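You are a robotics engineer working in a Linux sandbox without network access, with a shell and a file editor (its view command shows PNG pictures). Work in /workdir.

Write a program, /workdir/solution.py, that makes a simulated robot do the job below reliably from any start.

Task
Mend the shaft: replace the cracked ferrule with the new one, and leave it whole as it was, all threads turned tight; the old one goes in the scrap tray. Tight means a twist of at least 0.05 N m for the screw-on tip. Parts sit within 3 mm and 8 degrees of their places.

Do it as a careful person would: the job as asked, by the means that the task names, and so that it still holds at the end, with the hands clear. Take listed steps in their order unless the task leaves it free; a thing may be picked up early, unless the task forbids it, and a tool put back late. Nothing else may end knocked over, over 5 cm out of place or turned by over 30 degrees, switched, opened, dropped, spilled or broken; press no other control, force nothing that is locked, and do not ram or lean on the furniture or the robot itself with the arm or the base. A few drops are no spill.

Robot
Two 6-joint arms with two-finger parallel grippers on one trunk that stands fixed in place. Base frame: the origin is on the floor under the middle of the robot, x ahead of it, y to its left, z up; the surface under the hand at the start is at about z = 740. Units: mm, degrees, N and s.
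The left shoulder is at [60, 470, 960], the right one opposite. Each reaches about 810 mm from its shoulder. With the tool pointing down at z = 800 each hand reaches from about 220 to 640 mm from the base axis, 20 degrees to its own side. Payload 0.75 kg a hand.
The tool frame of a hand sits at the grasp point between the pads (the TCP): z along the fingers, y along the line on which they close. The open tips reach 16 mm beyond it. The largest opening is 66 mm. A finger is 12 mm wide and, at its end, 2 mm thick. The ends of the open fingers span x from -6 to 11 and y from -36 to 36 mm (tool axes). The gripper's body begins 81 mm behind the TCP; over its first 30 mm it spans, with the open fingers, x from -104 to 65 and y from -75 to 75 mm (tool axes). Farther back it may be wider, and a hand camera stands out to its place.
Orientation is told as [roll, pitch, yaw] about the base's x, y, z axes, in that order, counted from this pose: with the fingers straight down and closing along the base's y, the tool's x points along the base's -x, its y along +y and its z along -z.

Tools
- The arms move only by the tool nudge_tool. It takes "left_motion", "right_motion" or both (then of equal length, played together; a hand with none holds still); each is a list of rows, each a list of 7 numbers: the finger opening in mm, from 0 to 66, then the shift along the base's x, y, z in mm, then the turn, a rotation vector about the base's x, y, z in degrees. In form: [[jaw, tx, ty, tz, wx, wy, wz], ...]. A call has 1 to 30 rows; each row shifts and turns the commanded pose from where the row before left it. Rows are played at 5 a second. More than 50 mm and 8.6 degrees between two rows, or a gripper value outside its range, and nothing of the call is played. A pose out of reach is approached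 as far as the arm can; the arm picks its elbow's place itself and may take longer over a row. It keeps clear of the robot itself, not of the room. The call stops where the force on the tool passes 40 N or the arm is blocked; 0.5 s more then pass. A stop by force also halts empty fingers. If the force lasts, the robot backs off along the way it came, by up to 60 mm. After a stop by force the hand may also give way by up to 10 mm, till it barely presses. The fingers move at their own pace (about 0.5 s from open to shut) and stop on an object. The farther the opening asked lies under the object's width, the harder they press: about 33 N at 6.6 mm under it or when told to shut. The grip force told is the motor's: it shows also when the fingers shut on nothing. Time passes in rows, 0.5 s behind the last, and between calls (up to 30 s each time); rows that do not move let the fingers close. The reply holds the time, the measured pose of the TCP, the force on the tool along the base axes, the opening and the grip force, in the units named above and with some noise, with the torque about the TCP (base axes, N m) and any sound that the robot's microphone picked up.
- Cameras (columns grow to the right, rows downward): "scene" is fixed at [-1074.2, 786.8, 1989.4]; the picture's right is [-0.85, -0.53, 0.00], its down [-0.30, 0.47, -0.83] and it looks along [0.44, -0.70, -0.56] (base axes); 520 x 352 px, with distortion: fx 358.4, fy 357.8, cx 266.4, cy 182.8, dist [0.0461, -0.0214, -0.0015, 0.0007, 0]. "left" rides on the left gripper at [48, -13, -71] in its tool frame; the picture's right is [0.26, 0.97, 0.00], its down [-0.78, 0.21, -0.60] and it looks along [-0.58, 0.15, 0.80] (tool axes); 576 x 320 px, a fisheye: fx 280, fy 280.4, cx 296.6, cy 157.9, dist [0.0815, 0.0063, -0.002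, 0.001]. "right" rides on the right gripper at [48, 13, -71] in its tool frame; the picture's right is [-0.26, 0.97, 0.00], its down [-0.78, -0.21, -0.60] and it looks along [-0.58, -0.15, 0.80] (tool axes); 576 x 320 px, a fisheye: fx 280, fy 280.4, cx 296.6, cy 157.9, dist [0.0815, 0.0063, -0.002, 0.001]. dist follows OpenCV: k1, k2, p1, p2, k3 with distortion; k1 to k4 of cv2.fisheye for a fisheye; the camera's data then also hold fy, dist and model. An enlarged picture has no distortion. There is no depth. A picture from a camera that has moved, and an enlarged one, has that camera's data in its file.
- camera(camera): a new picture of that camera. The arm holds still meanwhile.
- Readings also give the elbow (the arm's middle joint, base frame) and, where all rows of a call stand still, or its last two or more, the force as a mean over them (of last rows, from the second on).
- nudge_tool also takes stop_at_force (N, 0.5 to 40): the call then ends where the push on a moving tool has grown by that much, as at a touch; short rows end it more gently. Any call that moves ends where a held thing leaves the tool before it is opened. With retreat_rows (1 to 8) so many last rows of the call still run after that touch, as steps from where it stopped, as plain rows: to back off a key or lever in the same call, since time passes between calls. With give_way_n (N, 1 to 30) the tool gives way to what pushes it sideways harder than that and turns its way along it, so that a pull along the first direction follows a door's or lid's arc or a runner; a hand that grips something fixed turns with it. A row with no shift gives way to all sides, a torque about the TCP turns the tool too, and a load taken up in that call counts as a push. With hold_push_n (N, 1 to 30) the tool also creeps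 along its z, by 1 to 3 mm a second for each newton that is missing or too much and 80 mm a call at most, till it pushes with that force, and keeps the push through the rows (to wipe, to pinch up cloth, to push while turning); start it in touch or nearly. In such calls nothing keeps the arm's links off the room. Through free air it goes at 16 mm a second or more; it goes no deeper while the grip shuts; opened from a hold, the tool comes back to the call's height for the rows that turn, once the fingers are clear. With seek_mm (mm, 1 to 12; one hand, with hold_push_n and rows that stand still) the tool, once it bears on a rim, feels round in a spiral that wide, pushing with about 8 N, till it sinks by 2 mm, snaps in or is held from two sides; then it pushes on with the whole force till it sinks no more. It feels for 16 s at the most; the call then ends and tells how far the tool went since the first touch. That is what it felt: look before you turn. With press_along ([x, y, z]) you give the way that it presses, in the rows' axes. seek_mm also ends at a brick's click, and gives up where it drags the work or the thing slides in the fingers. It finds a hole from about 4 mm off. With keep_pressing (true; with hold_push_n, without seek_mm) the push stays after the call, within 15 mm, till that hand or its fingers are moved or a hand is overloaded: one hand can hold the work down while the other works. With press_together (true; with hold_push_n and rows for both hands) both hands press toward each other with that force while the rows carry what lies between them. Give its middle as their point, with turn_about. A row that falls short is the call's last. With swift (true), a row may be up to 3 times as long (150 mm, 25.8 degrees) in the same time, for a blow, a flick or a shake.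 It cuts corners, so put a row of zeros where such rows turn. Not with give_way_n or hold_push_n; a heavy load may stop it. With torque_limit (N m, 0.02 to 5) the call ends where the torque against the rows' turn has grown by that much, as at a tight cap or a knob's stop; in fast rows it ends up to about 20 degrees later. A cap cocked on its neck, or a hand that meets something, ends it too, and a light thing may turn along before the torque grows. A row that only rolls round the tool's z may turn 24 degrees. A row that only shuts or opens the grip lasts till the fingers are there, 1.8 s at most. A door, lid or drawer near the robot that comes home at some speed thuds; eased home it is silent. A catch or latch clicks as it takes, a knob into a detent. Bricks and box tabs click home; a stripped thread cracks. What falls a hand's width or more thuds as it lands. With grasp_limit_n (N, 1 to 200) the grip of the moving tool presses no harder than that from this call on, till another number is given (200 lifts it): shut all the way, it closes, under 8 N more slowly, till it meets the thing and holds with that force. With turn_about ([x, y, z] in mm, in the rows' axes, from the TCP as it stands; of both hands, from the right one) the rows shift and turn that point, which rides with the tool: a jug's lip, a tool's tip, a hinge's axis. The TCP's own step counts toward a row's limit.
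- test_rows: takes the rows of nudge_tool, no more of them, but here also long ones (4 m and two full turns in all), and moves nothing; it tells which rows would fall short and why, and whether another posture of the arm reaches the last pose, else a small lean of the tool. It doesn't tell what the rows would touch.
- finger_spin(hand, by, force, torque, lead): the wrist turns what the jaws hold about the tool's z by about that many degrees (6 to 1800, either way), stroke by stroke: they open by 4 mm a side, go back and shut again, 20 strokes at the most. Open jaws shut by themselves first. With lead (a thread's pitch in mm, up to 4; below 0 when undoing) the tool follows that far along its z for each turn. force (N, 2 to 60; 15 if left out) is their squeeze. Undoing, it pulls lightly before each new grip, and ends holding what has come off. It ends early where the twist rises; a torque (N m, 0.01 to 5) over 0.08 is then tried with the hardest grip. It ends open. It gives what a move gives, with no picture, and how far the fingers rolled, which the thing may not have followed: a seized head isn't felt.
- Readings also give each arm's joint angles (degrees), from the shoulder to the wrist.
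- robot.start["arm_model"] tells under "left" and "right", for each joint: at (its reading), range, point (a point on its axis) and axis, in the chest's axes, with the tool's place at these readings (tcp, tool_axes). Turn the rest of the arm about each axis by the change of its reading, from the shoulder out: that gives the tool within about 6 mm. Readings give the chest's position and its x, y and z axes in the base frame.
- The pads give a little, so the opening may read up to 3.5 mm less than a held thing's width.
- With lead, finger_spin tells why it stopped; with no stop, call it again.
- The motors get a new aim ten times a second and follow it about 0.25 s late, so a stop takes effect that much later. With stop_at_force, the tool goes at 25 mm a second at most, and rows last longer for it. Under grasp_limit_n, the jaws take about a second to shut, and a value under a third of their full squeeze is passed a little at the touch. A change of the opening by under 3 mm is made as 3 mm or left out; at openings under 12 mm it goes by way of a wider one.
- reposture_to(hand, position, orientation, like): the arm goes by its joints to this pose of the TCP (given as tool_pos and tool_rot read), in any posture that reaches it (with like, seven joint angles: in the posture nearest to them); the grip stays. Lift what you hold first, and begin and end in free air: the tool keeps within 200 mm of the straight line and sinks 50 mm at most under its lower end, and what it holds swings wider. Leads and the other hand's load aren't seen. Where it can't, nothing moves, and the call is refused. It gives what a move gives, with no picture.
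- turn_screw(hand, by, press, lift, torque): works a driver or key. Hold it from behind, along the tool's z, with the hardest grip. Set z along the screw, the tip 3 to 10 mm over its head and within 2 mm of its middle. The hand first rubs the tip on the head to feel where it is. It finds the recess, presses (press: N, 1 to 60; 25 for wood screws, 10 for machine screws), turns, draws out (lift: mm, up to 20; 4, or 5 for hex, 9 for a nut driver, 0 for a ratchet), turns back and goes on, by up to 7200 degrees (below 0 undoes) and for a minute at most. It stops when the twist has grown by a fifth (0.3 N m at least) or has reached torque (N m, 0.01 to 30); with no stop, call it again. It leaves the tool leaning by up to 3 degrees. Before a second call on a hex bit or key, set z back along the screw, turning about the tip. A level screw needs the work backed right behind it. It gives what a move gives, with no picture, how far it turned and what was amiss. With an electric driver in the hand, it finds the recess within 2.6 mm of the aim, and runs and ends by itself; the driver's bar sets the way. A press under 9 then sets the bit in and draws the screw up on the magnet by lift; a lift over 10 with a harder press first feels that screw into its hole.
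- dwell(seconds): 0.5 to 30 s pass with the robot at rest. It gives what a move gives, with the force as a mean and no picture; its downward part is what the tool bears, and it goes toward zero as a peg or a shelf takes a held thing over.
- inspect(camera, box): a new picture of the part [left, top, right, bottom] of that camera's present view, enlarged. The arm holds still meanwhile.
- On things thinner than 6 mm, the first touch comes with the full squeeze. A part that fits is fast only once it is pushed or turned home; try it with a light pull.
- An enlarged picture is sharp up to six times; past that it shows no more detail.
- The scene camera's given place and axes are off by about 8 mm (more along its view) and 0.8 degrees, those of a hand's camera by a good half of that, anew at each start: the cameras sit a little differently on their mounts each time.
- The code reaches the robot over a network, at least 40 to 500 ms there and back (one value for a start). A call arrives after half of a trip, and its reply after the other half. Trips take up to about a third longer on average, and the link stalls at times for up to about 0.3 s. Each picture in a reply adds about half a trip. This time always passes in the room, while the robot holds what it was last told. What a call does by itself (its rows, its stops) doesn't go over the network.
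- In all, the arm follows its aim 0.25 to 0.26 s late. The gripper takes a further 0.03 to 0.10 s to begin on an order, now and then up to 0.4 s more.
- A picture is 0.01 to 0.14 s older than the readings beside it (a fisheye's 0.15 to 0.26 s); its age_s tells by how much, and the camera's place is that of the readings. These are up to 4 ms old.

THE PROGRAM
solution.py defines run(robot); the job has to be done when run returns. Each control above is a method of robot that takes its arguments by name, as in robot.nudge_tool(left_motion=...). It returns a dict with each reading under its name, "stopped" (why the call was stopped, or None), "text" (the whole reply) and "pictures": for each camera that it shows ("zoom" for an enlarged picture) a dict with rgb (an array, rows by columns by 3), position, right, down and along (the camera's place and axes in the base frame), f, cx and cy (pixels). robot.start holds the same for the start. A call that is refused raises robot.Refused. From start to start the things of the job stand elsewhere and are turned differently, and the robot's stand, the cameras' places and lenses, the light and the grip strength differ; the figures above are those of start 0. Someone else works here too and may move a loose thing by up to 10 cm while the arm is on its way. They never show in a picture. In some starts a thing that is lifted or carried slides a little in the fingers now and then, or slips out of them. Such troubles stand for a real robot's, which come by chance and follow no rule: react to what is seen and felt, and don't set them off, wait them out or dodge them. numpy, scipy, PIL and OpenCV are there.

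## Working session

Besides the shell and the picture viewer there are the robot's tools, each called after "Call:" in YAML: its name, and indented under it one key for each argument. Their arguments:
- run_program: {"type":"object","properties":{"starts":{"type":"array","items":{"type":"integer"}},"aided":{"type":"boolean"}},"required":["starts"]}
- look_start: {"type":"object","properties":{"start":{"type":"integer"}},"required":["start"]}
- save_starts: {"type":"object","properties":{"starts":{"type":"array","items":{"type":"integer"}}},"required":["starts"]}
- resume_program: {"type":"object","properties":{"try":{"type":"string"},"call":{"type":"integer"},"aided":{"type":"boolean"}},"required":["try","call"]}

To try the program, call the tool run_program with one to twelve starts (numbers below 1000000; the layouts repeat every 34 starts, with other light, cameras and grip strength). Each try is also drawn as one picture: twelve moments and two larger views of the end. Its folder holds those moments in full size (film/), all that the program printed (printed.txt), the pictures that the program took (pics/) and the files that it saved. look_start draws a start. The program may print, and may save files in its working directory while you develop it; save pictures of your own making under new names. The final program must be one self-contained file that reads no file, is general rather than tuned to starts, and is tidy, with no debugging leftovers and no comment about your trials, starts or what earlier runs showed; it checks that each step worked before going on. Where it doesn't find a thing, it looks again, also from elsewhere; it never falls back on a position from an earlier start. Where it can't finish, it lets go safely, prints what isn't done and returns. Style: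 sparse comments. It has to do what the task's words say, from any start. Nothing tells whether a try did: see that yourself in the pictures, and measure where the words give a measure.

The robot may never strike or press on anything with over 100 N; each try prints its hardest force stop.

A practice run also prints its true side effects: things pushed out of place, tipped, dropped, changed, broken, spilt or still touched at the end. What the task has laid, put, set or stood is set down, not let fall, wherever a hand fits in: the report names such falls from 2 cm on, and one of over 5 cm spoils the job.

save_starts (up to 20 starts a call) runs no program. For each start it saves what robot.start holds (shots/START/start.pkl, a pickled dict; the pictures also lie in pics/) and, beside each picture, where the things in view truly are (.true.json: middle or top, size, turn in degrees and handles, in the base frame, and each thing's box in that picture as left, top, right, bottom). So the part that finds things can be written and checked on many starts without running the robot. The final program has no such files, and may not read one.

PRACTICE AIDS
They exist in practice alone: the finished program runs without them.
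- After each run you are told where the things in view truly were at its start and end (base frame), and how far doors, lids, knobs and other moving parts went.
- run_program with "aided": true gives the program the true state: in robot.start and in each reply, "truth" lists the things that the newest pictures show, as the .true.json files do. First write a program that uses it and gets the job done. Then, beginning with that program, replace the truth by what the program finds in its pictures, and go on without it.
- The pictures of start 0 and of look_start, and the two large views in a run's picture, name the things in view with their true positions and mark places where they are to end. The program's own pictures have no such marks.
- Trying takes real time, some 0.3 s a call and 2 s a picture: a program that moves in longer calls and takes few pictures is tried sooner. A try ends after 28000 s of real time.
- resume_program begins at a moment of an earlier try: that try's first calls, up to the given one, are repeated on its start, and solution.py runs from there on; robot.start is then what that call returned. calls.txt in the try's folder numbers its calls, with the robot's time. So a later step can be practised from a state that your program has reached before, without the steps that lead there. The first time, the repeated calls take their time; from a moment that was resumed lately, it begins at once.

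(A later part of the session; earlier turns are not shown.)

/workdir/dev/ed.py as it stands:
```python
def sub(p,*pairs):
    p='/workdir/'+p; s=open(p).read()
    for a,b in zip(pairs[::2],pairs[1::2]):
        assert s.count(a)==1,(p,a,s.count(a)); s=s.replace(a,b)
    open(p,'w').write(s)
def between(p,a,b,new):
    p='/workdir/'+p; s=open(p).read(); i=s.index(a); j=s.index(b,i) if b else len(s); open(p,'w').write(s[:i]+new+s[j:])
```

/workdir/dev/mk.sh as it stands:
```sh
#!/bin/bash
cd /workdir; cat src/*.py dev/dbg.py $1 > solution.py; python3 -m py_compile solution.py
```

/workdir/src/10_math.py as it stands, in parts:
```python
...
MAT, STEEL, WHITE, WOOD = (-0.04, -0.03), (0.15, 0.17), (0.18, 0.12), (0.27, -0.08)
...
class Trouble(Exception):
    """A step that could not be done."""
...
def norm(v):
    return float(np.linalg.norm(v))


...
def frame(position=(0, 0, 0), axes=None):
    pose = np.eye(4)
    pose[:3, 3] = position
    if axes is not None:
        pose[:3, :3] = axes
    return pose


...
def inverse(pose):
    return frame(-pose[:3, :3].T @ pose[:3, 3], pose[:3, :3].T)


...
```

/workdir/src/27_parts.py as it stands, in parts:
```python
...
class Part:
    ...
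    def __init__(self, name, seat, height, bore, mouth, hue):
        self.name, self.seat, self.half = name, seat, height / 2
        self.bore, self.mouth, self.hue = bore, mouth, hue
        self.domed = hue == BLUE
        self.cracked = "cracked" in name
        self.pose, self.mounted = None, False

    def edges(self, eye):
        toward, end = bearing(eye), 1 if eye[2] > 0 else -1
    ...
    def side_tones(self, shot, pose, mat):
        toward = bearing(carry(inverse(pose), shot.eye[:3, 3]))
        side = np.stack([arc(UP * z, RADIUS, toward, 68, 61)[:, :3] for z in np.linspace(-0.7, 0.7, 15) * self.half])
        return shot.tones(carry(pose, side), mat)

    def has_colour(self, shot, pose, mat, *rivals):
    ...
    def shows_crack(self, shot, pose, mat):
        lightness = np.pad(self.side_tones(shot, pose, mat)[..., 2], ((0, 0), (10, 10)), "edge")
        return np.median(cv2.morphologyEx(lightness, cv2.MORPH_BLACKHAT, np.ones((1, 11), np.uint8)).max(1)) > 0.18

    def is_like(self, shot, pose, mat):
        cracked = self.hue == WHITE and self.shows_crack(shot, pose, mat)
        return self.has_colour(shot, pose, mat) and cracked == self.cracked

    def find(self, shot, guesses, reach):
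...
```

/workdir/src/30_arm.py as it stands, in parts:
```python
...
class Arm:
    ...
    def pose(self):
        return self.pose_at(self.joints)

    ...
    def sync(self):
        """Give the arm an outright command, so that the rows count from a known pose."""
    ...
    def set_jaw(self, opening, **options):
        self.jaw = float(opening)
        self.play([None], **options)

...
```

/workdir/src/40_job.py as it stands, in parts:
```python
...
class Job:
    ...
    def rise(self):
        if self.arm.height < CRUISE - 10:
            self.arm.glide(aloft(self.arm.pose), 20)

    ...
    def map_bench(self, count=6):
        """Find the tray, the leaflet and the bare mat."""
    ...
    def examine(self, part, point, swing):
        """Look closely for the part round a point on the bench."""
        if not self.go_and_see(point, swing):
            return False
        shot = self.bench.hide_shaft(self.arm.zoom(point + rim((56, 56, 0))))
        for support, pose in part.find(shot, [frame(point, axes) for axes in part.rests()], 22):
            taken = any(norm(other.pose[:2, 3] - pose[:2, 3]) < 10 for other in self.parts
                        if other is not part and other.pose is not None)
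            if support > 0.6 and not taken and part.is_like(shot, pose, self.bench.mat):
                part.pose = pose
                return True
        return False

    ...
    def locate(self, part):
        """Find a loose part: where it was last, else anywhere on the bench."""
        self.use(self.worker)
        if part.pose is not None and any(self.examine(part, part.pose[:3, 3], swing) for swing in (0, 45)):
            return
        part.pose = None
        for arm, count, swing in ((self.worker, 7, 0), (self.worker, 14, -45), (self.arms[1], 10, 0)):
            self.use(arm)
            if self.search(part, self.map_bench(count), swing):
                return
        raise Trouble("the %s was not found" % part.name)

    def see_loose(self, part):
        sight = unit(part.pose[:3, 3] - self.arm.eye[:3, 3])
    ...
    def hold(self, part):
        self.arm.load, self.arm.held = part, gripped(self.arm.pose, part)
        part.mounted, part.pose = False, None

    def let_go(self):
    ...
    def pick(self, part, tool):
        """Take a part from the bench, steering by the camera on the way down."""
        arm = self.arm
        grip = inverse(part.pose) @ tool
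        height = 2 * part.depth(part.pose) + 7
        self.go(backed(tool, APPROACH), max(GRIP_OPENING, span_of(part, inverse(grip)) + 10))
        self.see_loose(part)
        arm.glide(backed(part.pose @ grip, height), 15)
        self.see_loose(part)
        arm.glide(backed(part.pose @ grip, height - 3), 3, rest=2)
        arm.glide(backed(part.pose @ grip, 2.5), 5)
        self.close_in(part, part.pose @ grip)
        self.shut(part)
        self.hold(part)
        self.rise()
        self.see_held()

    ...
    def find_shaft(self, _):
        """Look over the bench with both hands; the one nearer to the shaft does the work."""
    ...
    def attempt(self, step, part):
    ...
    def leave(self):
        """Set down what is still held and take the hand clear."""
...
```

```bash
cd /workdir && mkdir -p keep/src038 && cp src/*.py keep/src038/ && cat > /tmp/e.py <<'EOF'
import sys; sys.path.insert(0,'dev')
from ed import *
sub('src/27_parts.py',
'''        self.pose, self.mounted = None, False
''','''        self.pose, self.mounted = None, False
        self.reaches = []  # where the hand has reached for it in vain
''',
'''    def is_like(self, shot, pose, mat):
        cracked = self.hue == WHITE and self.shows_crack(shot, pose, mat)
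        return self.has_colour(shot, pose, mat) and cracked == self.cracked
''','''    def is_round(self, shot, pose, mat):
        """A lying part has the outline of a label, but is shaded across its width."""
        return abs(pose[2, 2]) > 0.5 or np.ptp(np.median(self.side_tones(shot, pose, mat)[..., 2], 0)) > 0.15

    def is_like(self, shot, pose, mat):
        cracked = self.hue == WHITE and self.shows_crack(shot, pose, mat)
        return self.has_colour(shot, pose, mat) and self.is_round(shot, pose, mat) and cracked == self.cracked
''')
sub('src/40_job.py',
'''            if support > 0.6 and not taken and part.is_like(shot, pose, self.bench.mat):
''','''            tried = sum(norm(place - pose[:2, 3]) < 12 for place in part.reaches) > 1
            if support > 0.6 and not taken and not tried and part.is_like(shot, pose, self.bench.mat):
''',
'''                return
        raise Trouble("the %s was not found" % part.name)
''','''                return
        part.reaches = []
        raise Trouble("the %s was not found" % part.name)
''',
'''        part.mounted, part.pose = False, None
''','''        part.mounted, part.pose, part.reaches = False, None, []
''',
'''        grip = inverse(part.pose) @ tool
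''','''        part.reaches.append(part.pose[:2, 3])
        grip = inverse(part.pose) @ tool
''')
EOF
python3 /tmp/e.py && awk 'length>120' src/*.py; dev/mk.sh; cat src/25_bench.py
```

```text
# ---------------------------------------------------------------- the bench from above

CELL = 1.5
GRID = np.dstack(np.mgrid[170:720:CELL, -420:520:CELL])


def plane(height):
    return np.dstack([GRID, np.full(GRID.shape[:2], TABLE + height)])


def likeness(tones, hue, width):
    return np.exp(-(np.square(tones[..., :2] - np.float32(hue)).sum(-1) / width ** 2) ** 2)


def disc(outer, inner=-1.0):
    span = np.arange(-int(outer / CELL), int(outer / CELL) + 1) * CELL
    radius = np.hypot(*np.meshgrid(span, span))
    return ((radius <= outer) & (radius > inner)).astype(np.uint8)


def peaks(score, count, apart):
    """The best cells of a map, as (score, index)."""
    score, found = score.copy(), []
    for _ in range(count):
        cell = np.unravel_index(score.argmax(), score.shape)
        found.append((float(score[cell]), cell))
        score[np.linalg.norm(GRID - GRID[cell], axis=2) < apart] = -np.inf
    return found


class TopView:
    """Pictures laid onto a level plane over the table."""

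    def __init__(self, shots, height):
        cells = plane(height)
        self.layers = []
        for shot in shots:
            mat = shot.mat_colour()
            weight = shot.shows(shot.pixels(cells)) * (300 / np.linalg.norm(cells - shot.eye[:3, 3], axis=2)) ** 6
            self.layers.append((shot.tones(cells, 128 if mat is None else mat), weight * (mat is not None)))
        self.weight = sum(weight for _, weight in self.layers) + 1e-12
        self.seen = (self.weight > 1e-6).astype(np.float32)
        self.tones = np.float32(sum(tones * (weight / self.weight)[..., None] for tones, weight in self.layers))
        self.mat = self.seen * likeness(self.tones, MAT, 0.15)
        self.grey = self.seen * likeness(self.tones, (0.18, 0.14), 0.12)

    def rectangle(self, inside, size):
        """For each cell, how well a rectangle of this kind, lying on the mat, fits there, and its yaw."""
        span = np.arange(-56, 57) * CELL
        offsets = np.dstack(np.meshgrid(span, span, indexing="ij"))
        yaws, scores = np.arange(-90, 90, 7.5), []
        for yaw in yaws:
            outside = (abs(offsets @ turn(UP * yaw)[:2, :2]) - np.divide(size, 2)).max(2)
            score = 1.0
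            for layer, kernel in ((inside, outside < 0), (self.mat, (outside > 2) & (outside < 12))):
                kernel = kernel / kernel.sum()
                score = score * cv2.filter2D(layer, -1, kernel) / np.maximum(cv2.filter2D(self.seen, -1, kernel), 0.8)
            scores.append(score)
        return np.max(scores, 0), yaws[np.argmax(scores, 0)]

    def tray(self):
        steel = self.seen * likeness(self.tones, STEEL, 0.11) * (self.tones[..., 2] < 0.33)
        score, yaw = self.rectangle(steel, TRAY[:2])
        (best, cell), = peaks(score, 1, 0)
        return best, frame((*GRID[cell], TABLE), turn(UP * yaw[cell]))

    def leaflet(self):
        """The middle of the leaflet's foot, x pointing behind it, and how far it may reach to each side."""
        paper = self.grey * (self.tones[..., 2] > 0.1) > 0.4
        behind = cv2.filter2D(self.mat, -1, np.ones((45, 1)) / 45, anchor=(0, 0))
        foot = GRID[np.roll(paper, -2, 0) & np.roll(self.mat > 0.5, 2, 0) & (behind < 0.12)]
        best = foot[:0]
        for yaw in np.arange(-45, 45.1, 1.0):
            local = foot @ turn(UP * yaw)[:2, :2]
            counts = np.convolve(np.histogram(local[:, 0], np.arange(0, 900))[0], np.ones(7), "same")
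            if counts.max() > len(best):
                best, axes = local[abs(local[:, 0] - counts.argmax() - 0.5) <= 3.5], turn(UP * yaw)
        if len(best) < 280:
            return None
        low, high = np.percentile(best[:, 1], (1, 99))
        middle = axes @ (np.median(best[:, 0]), (low + high) / 2, TABLE)
        return frame(middle, axes), max(LEAFLET_WIDTH - (high - low) / 2, LEAFLET_WIDTH / 2)

    def room(self):
        """Each cell's distance from anything that is not bare mat."""
        bare = (cv2.GaussianBlur(self.mat, (0, 0), 1.5) > 0.6).astype(np.uint8)
        return cv2.distanceTransform(np.pad(bare, 1), cv2.DIST_L2, 5)[1:-1, 1:-1] * CELL

    def bounds(self):
        """The cells within the mat's outline."""
        inside = np.zeros(GRID.shape[:2], np.uint8)
        return cv2.fillConvexPoly(inside, cv2.convexHull(np.argwhere(self.room().T > 6).astype(np.int32)), 1)

    def specks(self, hue):
        """How much each cell looks like a small thing of this hue."""
        total = 0.0
        for tones, weight in self.layers:
            scaled = np.clip(tones * (250, 250, 70) + 128, 0, 255).astype(np.uint8)
            odd = np.linalg.norm(scaled.astype(np.float32) - cv2.medianBlur(scaled, 25), axis=2)
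            odd = cv2.GaussianBlur(np.minimum(odd, 50) * (weight > 0), (0, 0), 2.0)
            ring = disc(20, 16)
            lone = odd - 0.3 * cv2.dilate(odd, ring) - 0.7 * cv2.filter2D(odd, -1, ring / ring.sum())
            alike = cv2.GaussianBlur(likeness(tones, hue, 0.14 + 0.4 * norm(np.subtract(hue, WHITE))), (0, 0), 2.0)
            total = total + cv2.dilate(np.maximum(lone, 0) * (0.2 + alike), disc(4)) * weight / self.weight
        return total


def sight_shaft(shot, near=None):
    """The likeliest place of a grey block with a blue tip over it, as (score, pose)."""
    low, high = TopView([shot], 25), TopView([shot], 118)
    score, yaw = low.rectangle(low.grey, BLOCK[:2])
    if near is not None:
        score *= np.linalg.norm(GRID - near[:2, 3], axis=2) < 60
    blue = (high.tones[..., 1] - high.tones[..., 0] > 0.25) * high.seen
    blue = cv2.dilate(cv2.blur(blue, (6, 6)), disc(15))
    (best, cell), = peaks(score * (0.4 + 0.6 * blue), 1, 0)
    return best, frame((*GRID[cell], TABLE), turn(UP * yaw[cell]))
```

Call:
run_program:
  starts: [102]

```text
start 102: the program ran to its end; ended at 1056 s after 523 calls; force stops 0; side effects: none; picture: runs/039_start102/film.png
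truly, at the start (base frame, mm): new ferrule middle [288.0, 162.0, 759.0], turned 49.0 degrees; brass collar middle [428.0, 5.0, 844.0], turned -90.0 degrees; cracked ferrule middle [428.0, 5.0, 830.0], turned -90.0 degrees; scrap top [363.0, -125.0, 744.0], turned -48.0 degrees; tip parts board middle [322.0, 110.0, 747.0], turned -99.0 degrees; scrap tray middle [363.0, -125.0, 752.0], turned -48.0 degrees; ferrule leaflet middle [628.0, 43.0, 873.0], turned -85.0 degrees; green tip tin middle [388.0, 400.0, 749.0], turned -90.0 degrees; card box right front ear middle [311.0, 502.0, 741.0], turned to -0.0 degrees (shut 90.0, open 0.0)
truly, at the end (base frame, mm): new ferrule middle [428.0, 4.0, 830.0], turned -174.0 degrees; brass collar middle [428.0, 4.0, 844.0], turned -107.0 degrees; screw-on tip middle [428.0, 5.0, 854.0], turned -101.0 degrees; cracked ferrule middle [366.0, -130.0, 754.0], turned -90.0 degrees; scrap top [363.0, -125.0, 744.0], turned -48.0 degrees; card box right front ear middle [311.0, 502.0, 741.0], turned to -0.0 degrees (shut 90.0, open 0.0); green tip tin middle [388.0, 400.0, 749.0], turned -90.0 degrees; card box right side middle [402.0, 502.0, 741.0], turned to 0.0 degrees (shut 90.0, open 0.0); card box wall top middle [288.0, 610.0, 741.0], turned to -0.0 degrees (shut 90.0, open 0.0); card box inner wall middle [264.0, 610.0, 741.0], turned to 0.0 degrees (shut 90.0, open 0.0); card box front wall middle [313.0, 610.0, 741.0], turned to -0.0 degrees (shut 90.0, open 0.0); card box middle [402.0, 610.0, 741.0], turned -90.0 degrees; card box right back ear middle [489.0, 502.0, 741.0], turned to 0.0 degrees (shut 90.0, open 0.0); card box back wall middle [490.0, 610.0, 741.0], turned to -0.0 degrees (shut 90.0, open 0.0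); scrap tray middle [363.0, -125.0, 752.0], turned -48.0 degrees; card box right lid wing middle [575.0, 512.0, 741.0], turned to 0.0 degrees (shut 90.0, open 0.0)
truly, parts that move: card box right front ear turns from 90 (shut) to 0 (open) degrees: -0 at the start, -0 to -0 on the way, -0 at the end; card box right side turns from 90 (shut) to 0 (open) degrees: 0 at the start, 0 to 0 on the way, 0 at the end; card box right back ear turns from 90 (shut) to 0 (open) degrees: 0 at the start, 0 to 0 on the way, 0 at the end; card box right lid wing turns from 90 (shut) to 0 (open) degrees: 0 at the start, 0 to 0 on the way, 0 at the end; card box back wall turns from 90 (shut) to 0 (open) degrees: -0 at the start, -0 to -0 on the way, -0 at the end; card box lid turns from 90 (shut) to 0 (open) degrees: -0 at the start, -0 to -0 on the way, -0 at the end; card box lid flap turns from 90 (shut) to 0 (open) degrees: 0 at the start, 0 to 0 on the way, 0 at the end; card box front wall turns from 90 (shut) to 0 (open) degrees: -0 at the start, -0 to -0 on the way, -0 at the end
The shaft is mended and the cracked ferrule is in the scrap tray.
calls 523 sim 1055.5 cpu 23
```

```bash
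cd /workdir && grep -n "TROUBLE\|^> \|search" runs/039_start102/log.txt | head -40; grep -c . runs/039_start102/calls.txt; sed -n 243,247p runs/038_start102/calls.txt | cut -c1-150; cat dev/exp9.py
```

```text
1:> find_shaft None
16:> locate new ferrule
30: > search new ferrule .. 0
39: < search True
40:> take_off tip
231:> take_off collar
267:> take_off cracked ferrule
306:> scrap cracked ferrule
325:> fit new ferrule
381:> fit collar
434:> fit tip
765:> scrap cracked ferrule
783:> leave
523
243 525.0 s inspect
244 526.9 s nudge_tool
245 527.2 s inspect
246 528.5 s nudge_tool
247 530.8 s nudge_tool

# ---- drop tests: the fingers open in mid-carry now and then
_rng=np.random.default_rng(); _DROPS={}
_ga=Spy.__getattr__
def _getattr(s,k):
    g=_ga(s,k)
    if k!='nudge_tool': return g
    def h(**kw):
        j=_J[0]; a=j.arm; key=a.side+'_motion'; rows=kw.get(key)
        if rows and a.load and len(rows)>=6 and rows[0][0]==0:
            step=(a.load.name,j.new.mounted)
            z=a.height+np.cumsum([r[3] for r in rows]); n=int(_rng.integers(2,len(rows)-2))
            if z[n]>50 and _DROPS.get(step,0)<1 and _rng.random()<(0.3 if a.load.half<8 else 0.15):
                _DROPS[step]=_DROPS.get(step,0)+1
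                g(**{key:rows[:n]+[[17.0]+r[1:] for r in rows[n:n+2]]})
                r=g(**{key:[[0.0]*7]*2}); r['stopped']='the held thing left the tool'
                log('DROP',a.load.name)
                return r
        return g(**kw)
    return h
Spy.__getattr__=_getattr
```

```bash
cd /workdir && cat > dev/exp12.py <<'EOF'

# ---- resume: the bare shaft, new ferrule moved
def _work(self):
    lv=Job.level; Job.level=lambda s:80
    self.arm.sync(); self.rise(); self.arm.set_jaw(66)
    self.find_shaft(None)
    Job.level=lv
    for p in self.parts: p.mounted,p.pose=False,None
    self.map_bench()
    self.new.pose=frame((287.25,156.97,759.84))
    self.attempt(self.fit,self.new)
    print('fitted'); self.leave()
Job.work=_work
EOF
dev/mk.sh dev/exp12.py
```

```text
(no output)
```

Call:
resume_program:
  try: "038_start102"
  call: 245

```text
start 102: the program crashed; ended at 527 s after 0 calls; force stops 0; side effects: none; picture: runs/040_start102/film.png
truly, at the start (base frame, mm): new ferrule middle [288.0, 162.0, 759.0], turned 49.0 degrees; brass collar middle [428.0, 5.0, 844.0], turned -90.0 degrees; cracked ferrule middle [428.0, 5.0, 830.0], turned -90.0 degrees; scrap top [363.0, -125.0, 744.0], turned -48.0 degrees; tip parts board middle [322.0, 110.0, 747.0], turned -99.0 degrees; scrap tray middle [363.0, -125.0, 752.0], turned -48.0 degrees; ferrule leaflet middle [628.0, 43.0, 873.0], turned -85.0 degrees; green tip tin middle [388.0, 400.0, 749.0], turned -90.0 degrees; card box right front ear middle [311.0, 502.0, 741.0], turned to -0.0 degrees (shut 90.0, open 0.0)
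truly, at the end (base frame, mm): new ferrule middle [284.0, 104.0, 759.0], turned 48.0 degrees; brass collar middle [290.0, 1.0, 744.0], turned -135.0 degrees; screw-on tip middle [436.0, 112.0, 746.0], turned -136.0 degrees; cracked ferrule middle [366.0, -131.0, 754.0], turned -90.0 degrees; scrap top [363.0, -125.0, 744.0], turned -48.0 degrees; tip parts board middle [322.0, 110.0, 747.0], turned -99.0 degrees; green tip tin middle [388.0, 400.0, 749.0], turned -90.0 degrees; scrap tray middle [363.0, -125.0, 752.0], turned -48.0 degrees; ferrule leaflet middle [628.0, 43.0, 873.0], turned -85.0 degrees; card box right front ear middle [311.0, 502.0, 741.0], turned to -0.0 degrees (shut 90.0, open 0.0); card box right side middle [402.0, 502.0, 741.0], turned to 0.0 degrees (shut 90.0, open 0.0); card box right back ear middle [489.0, 502.0, 741.0], turned to 0.0 degrees (shut 90.0, open 0.0)
truly, parts that move: card box right front ear turns from 90 (shut) to 0 (open) degrees: -0 at the start, -0 to -0 on the way, -0 at the end; card box right side turns from 90 (shut) to 0 (open) degrees: 0 at the start, 0 to 0 on the way, 0 at the end; card box right back ear turns from 90 (shut) to 0 (open) degrees: 0 at the start, 0 to 0 on the way, 0 at the end; card box right lid wing turns from 90 (shut) to 0 (open) degrees: 0 at the start, 0 to 0 on the way, 0 at the end; card box back wall turns from 90 (shut) to 0 (open) degrees: -0 at the start, -0 to -0 on the way, -0 at the end; card box lid turns from 90 (shut) to 0 (open) degrees: -0 at the start, -0 to -0 on the way, -0 at the end; card box front wall turns from 90 (shut) to 0 (open) degrees: -0 at the start, -0 to -0 on the way, -0 at the end
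^^^^^^
  File "solution.py", line 1010, in __init__
    self.arms = [Arm(robot, side) for side in ("left", "right")]
                 ~~~^^^^^^^^^^^^^
  File "solution.py", line 593, in __init__
    picture = robot.start["pictures"][side]
              ~~~~~~~~~~~~~~~~~~~~~~~^^^^^^
KeyError: 'left'

Traceback (most recent call last):
  File "solution.py", line 1756, in run
    log('TRIM',[a.trim for a in _J[0].arms]); print('calls',_R[0].n,'sim',max(a.reply['time_s'] for a in _J[0].arms),'cpu',round(_time.process_time()-t))
                                ^^^^^^^^^^
AttributeError: 'NoneType' object has no attribute 'arms'
```

```bash
cd /workdir && cat >> dev/exp12.py <<'EOF'
_run2=run
def run(robot):
    robot.start['pictures']={s:robot.camera(camera=s)['pictures'][s] for s in('left','right')}
    _run2(robot)
EOF
dev/mk.sh dev/exp12.py
```

```text
(no output)
```

Call:
resume_program:
  try: "038_start102"
  call: 245

```text
start 102: the program ran to its end; ended at 716 s after 109 calls; force stops 0; side effects: none; picture: runs/041_start102/film.png
truly, at the start (base frame, mm): new ferrule middle [288.0, 162.0, 759.0], turned 49.0 degrees; brass collar middle [428.0, 5.0, 844.0], turned -90.0 degrees; cracked ferrule middle [428.0, 5.0, 830.0], turned -90.0 degrees; scrap top [363.0, -125.0, 744.0], turned -48.0 degrees; tip parts board middle [322.0, 110.0, 747.0], turned -99.0 degrees; scrap tray middle [363.0, -125.0, 752.0], turned -48.0 degrees; ferrule leaflet middle [628.0, 43.0, 873.0], turned -85.0 degrees; green tip tin middle [388.0, 400.0, 749.0], turned -90.0 degrees; card box right front ear middle [311.0, 502.0, 741.0], turned to -0.0 degrees (shut 90.0, open 0.0)
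truly, at the end (base frame, mm): new ferrule middle [428.0, 5.0, 830.0], turned 19.0 degrees; brass collar middle [290.0, 1.0, 744.0], turned -135.0 degrees; screw-on tip middle [436.0, 112.0, 746.0], turned -136.0 degrees; cracked ferrule middle [366.0, -131.0, 754.0], turned -90.0 degrees; scrap top [363.0, -125.0, 744.0], turned -48.0 degrees; green tip tin middle [388.0, 400.0, 749.0], turned -90.0 degrees; card box right front ear middle [311.0, 502.0, 741.0], turned to -0.0 degrees (shut 90.0, open 0.0); card box right side middle [402.0, 502.0, 741.0], turned to 0.0 degrees (shut 90.0, open 0.0); card box wall top middle [288.0, 610.0, 741.0], turned to -0.0 degrees (shut 90.0, open 0.0); card box inner wall middle [264.0, 610.0, 741.0], turned to 0.0 degrees (shut 90.0, open 0.0); card box front wall middle [313.0, 610.0, 741.0], turned to -0.0 degrees (shut 90.0, open 0.0); card box right back ear middle [489.0, 502.0, 741.0], turned to 0.0 degrees (shut 90.0, open 0.0); card box middle [402.0, 610.0, 741.0], turned -90.0 degrees; card box back wall middle [490.0, 610.0, 741.0], turned to -0.0 degrees (shut 90.0, open 0.0); scrap tray middle [363.0, -125.0, 752.0], turned -48.0 degrees; card box left front ear middle [311.0, 718.0, 741.0], turned to -0.0 degrees (shut 90.0, open 0.0)
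truly, parts that move: card box right front ear turns from 90 (shut) to 0 (open) degrees: -0 at the start, -0 to -0 on the way, -0 at the end; card box right side turns from 90 (shut) to 0 (open) degrees: 0 at the start, 0 to 0 on the way, 0 at the end; card box wall top turns from 90 (shut) to 0 (open) degrees: -0 at the start, -0 to -0 on the way, -0 at the end; card box inner wall turns from 90 (shut) to 0 (open) degrees: 0 at the start, 0 to 0 on the way, 0 at the end; card box front wall turns from 90 (shut) to 0 (open) degrees: -0 at the start, -0 to -0 on the way, -0 at the end; card box right back ear turns from 90 (shut) to 0 (open) degrees: 0 at the start, 0 to 0 on the way, 0 at the end; card box back wall turns from 90 (shut) to 0 (open) degrees: -0 at the start, -0 to -0 on the way, -0 at the end; card box left front ear turns from 90 (shut) to 0 (open) degrees: -0 at the start, -0 to -0 on the way, -0 at the end
fitted
calls 107 sim 716.4 cpu 12
```

```bash
cd /workdir && grep "TROUBLE\|> \(fit\|search\|examine\|pick\)\|FIND\|< examine" runs/041_start102/log.txt | cut -c1-120; cat dev/stats.py; python3 dev/stats.py runs/038_* runs/039_*
```

```text
> fit new ferrule
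   > examine new ferrule [287.25 156.97 759.84] 0
    FIND #37 new ferrule 0.46 [266.56 158.82 758.26] tilt 90.0 col0 cr0 
   < examine False
   > examine new ferrule [287.25 156.97 759.84] 45
    FIND #39 new ferrule 0.34 [274.8  139.23 770.1 ] tilt 90.0 col0 cr0 
   < examine False
   > search new ferrule .. 0
    > examine new ferrule [ 551. -177.  754.] 0
     FIND #56 new ferrule 0.52 [ 556.86 -161.15  769.89] tilt 90.0 col1 cr0 
    < examine False
    > examine new ferrule [ 371.  -142.5  754. ] 0
     FIND #58 new ferrule 0.8 [ 369.14 -141.91  756.16] tilt 0.0 col1 cr1 
    < examine False
    > examine new ferrule [278.   97.5 754. ] 0
     FIND #60 new ferrule 0.94 [276.46  87.56 760.32] tilt 0.0 col1 cr0 
    < examine True
  > pick new ferrule [276.46  85.   775.45]
    FIND #63 new ferrule 0.98 [276.85  88.34 759.83] tilt 0.0 col1 cr0 
    FIND #65 new ferrule 0.99 [276.71  88.02 759.08] tilt 0.0 col1 cr0 
import sys,re,numpy as np
for r in sys.argv[1:]:
    T=open(r+'/log.txt').read(); L=T.split('\n')
    F=[(np.linalg.norm(np.array(m.group(2).split(),float)),int(m.group(1))) for m in re.finditer(r'#(\d+) \d+s .*? F \[(.*?)\]',T)]
    blk=[float(x) for x in re.findall(r'BLOCK #\d+ (?:wide)? ([\d.]+)',T)]
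    held=[float(x) for x in re.findall(r'HELD #\d+ ([\d.]+)',T)]
    lift=[float(x) for x in re.findall(r'LIFT #\d+ [a-z ]+ [-\d.]+ sup ([\d.]+)',T)]
    loose=[float(x) for x in re.findall(r'see_loose.*\n *FIND #\d+ [a-z ]+ ([\d.]+)',T)]
    exa=[float(x) for x in re.findall(r'FIND #\d+ [a-z ]+ ([\d.]+).*\n *< examine True',T)]
    run=best=0
    for l in L:
        run=run+1 if re.match(r' *#\d',l) else 0; best=max(best,run)
    print(r[9:],'F%.0f@%d'%max(F),'blk',min(blk),'held',min(held,default=0),'lift',min(lift,default=0),'loose',sorted(loose)[:2],'exam',min(exa,default=0),'miss',T.count('examine False'),'bare',T.count('is_bare False'),'run',best,'low',re.findall(r'< lower (-?\d+\.\d)',T),'chk',re.findall(r'< check_shaft (-?\d+\.\d)',T))
start102 F21@350 blk 0.82 held 0.68 lift 0.82 loose [0.14, 0.3] exam 0.75 miss 6 bare 0 run 8 low ['-0.8', '-0.3', '-0.2'] chk []
start108 F11@187 blk 0.77 held 0.73 lift 0.72 loose [0.84, 0.91] exam 0.81 miss 0 bare 0 run 10 low ['0.0', '0.7', '7.0', '-0.3', '-1.7'] chk ['0.2', '-0.1', '-0.1']
start109 F10@282 blk 0.81 held 0.85 lift 0.74 loose [0.89, 0.93] exam 0.82 miss 0 bare 0 run 8 low ['-0.2', '-0.3', '0.5', '-0.2', '-1.5'] chk ['0.1', '-0.2', '-0.4']
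start119 F20@261 blk 0.83 held 0.79 lift 0.81 loose [0.87, 0.89] exam 0.76 miss 0 bare 0 run 10 low ['0.0', '-0.6', '0.3', '0.4', '6.5', '0.4', '-2.2'] chk ['0.2', '-0.3', '-0.7']
start121 F10@110 blk 0.73 held 0.75 lift 0.8 loose [0.91, 0.91] exam 0.79 miss 0 bare 0 run 8 low ['-1.1', '-0.6', '-0.1', '6.2', '-0.2', '-2.0'] chk ['0.0', '0.1', '-0.4']
start127 F11@164 blk 0.73 held 0.78 lift 0.75 loose [0.82, 0.91] exam 0.75 miss 0 bare 0 run 8 low ['-0.4', '-0.2', '-0.3', '-0.0', '-1.0', '-0.3', '-1.8'] chk ['0.1', '0.3', '-0.9']
start129 F8@115 blk 0.75 held 0.78 lift 0.81 loose [0.86, 0.91] exam 0.87 miss 0 bare 0 run 11 low ['-1.5', '-1.2', '-0.2', '-0.6', '-1.7'] chk ['0.1', '-0.3', '-0.7']
start130 F12@89 blk 0.75 held 0.77 lift 0.63 loose [0.87, 0.89] exam 0.9 miss 0 bare 0 run 8 low ['0.0', '-0.7', '-0.2', '0.2', '-0.5', '-2.0'] chk ['0.3', '-0.2', '-0.1']
start132 F9@277 blk 0.79 held 0.68 lift 0.74 loose [0.79, 0.8] exam 0.79 miss 0 bare 0 run 9 low ['0.6', '0.5', '0.4', '7.5', '-0.1', '-2.0'] chk ['0.3', '0.2', '0.1']
start133 F9@137 blk 0.78 held 0.72 lift 0.56 loose [0.06, 0.82] exam 0.75 miss 2 bare 0 run 9 low ['-0.3', '-0.0', '0.6', '-0.5', '-0.4', '-1.4'] chk ['0.3', '-0.2', '-0.5']
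start134 F9@259 blk 0.75 held 0.77 lift 0.83 loose [0.9, 0.97] exam 0.84 miss 0 bare 0 run 8 low ['-0.3', '-1.1', '-0.6', '6.9', '0.0', '-2.3'] chk ['0.2', '0.2', '-0.2']
start135 F10@136 blk 0.72 held 0.72 lift 0.75 loose [0.81, 0.89] exam 0.82 miss 0 bare 0 run 8 low ['-0.3', '0.0', '-0.5', '0.0', '-2.1'] chk ['0.3', '-0.2', '-0.6']
start102 F10@344 blk 0.82 held 0.64 lift 0.81 loose [0.93, 0.93] exam 0.8 miss 1 bare 0 run 9 low ['-0.8', '0.1', '-0.3', '8.0', '-0.1', '-0.1'] chk ['0.1', '-0.2', '0.1']
```

```bash
cd /workdir && dev/mk.sh && tail -3 solution.py | cut -c1-100
```

```text
    finally:
        log('TRIM',[a.trim for a in _J[0].arms]); print('calls',_R[0].n,'sim',max(a.reply['time_s'] 
        open('log.txt','w').write('\n'.join(_LOG)+'\n'); _pk.dump(_SHOTS,open('shots.pkl','wb'))
```

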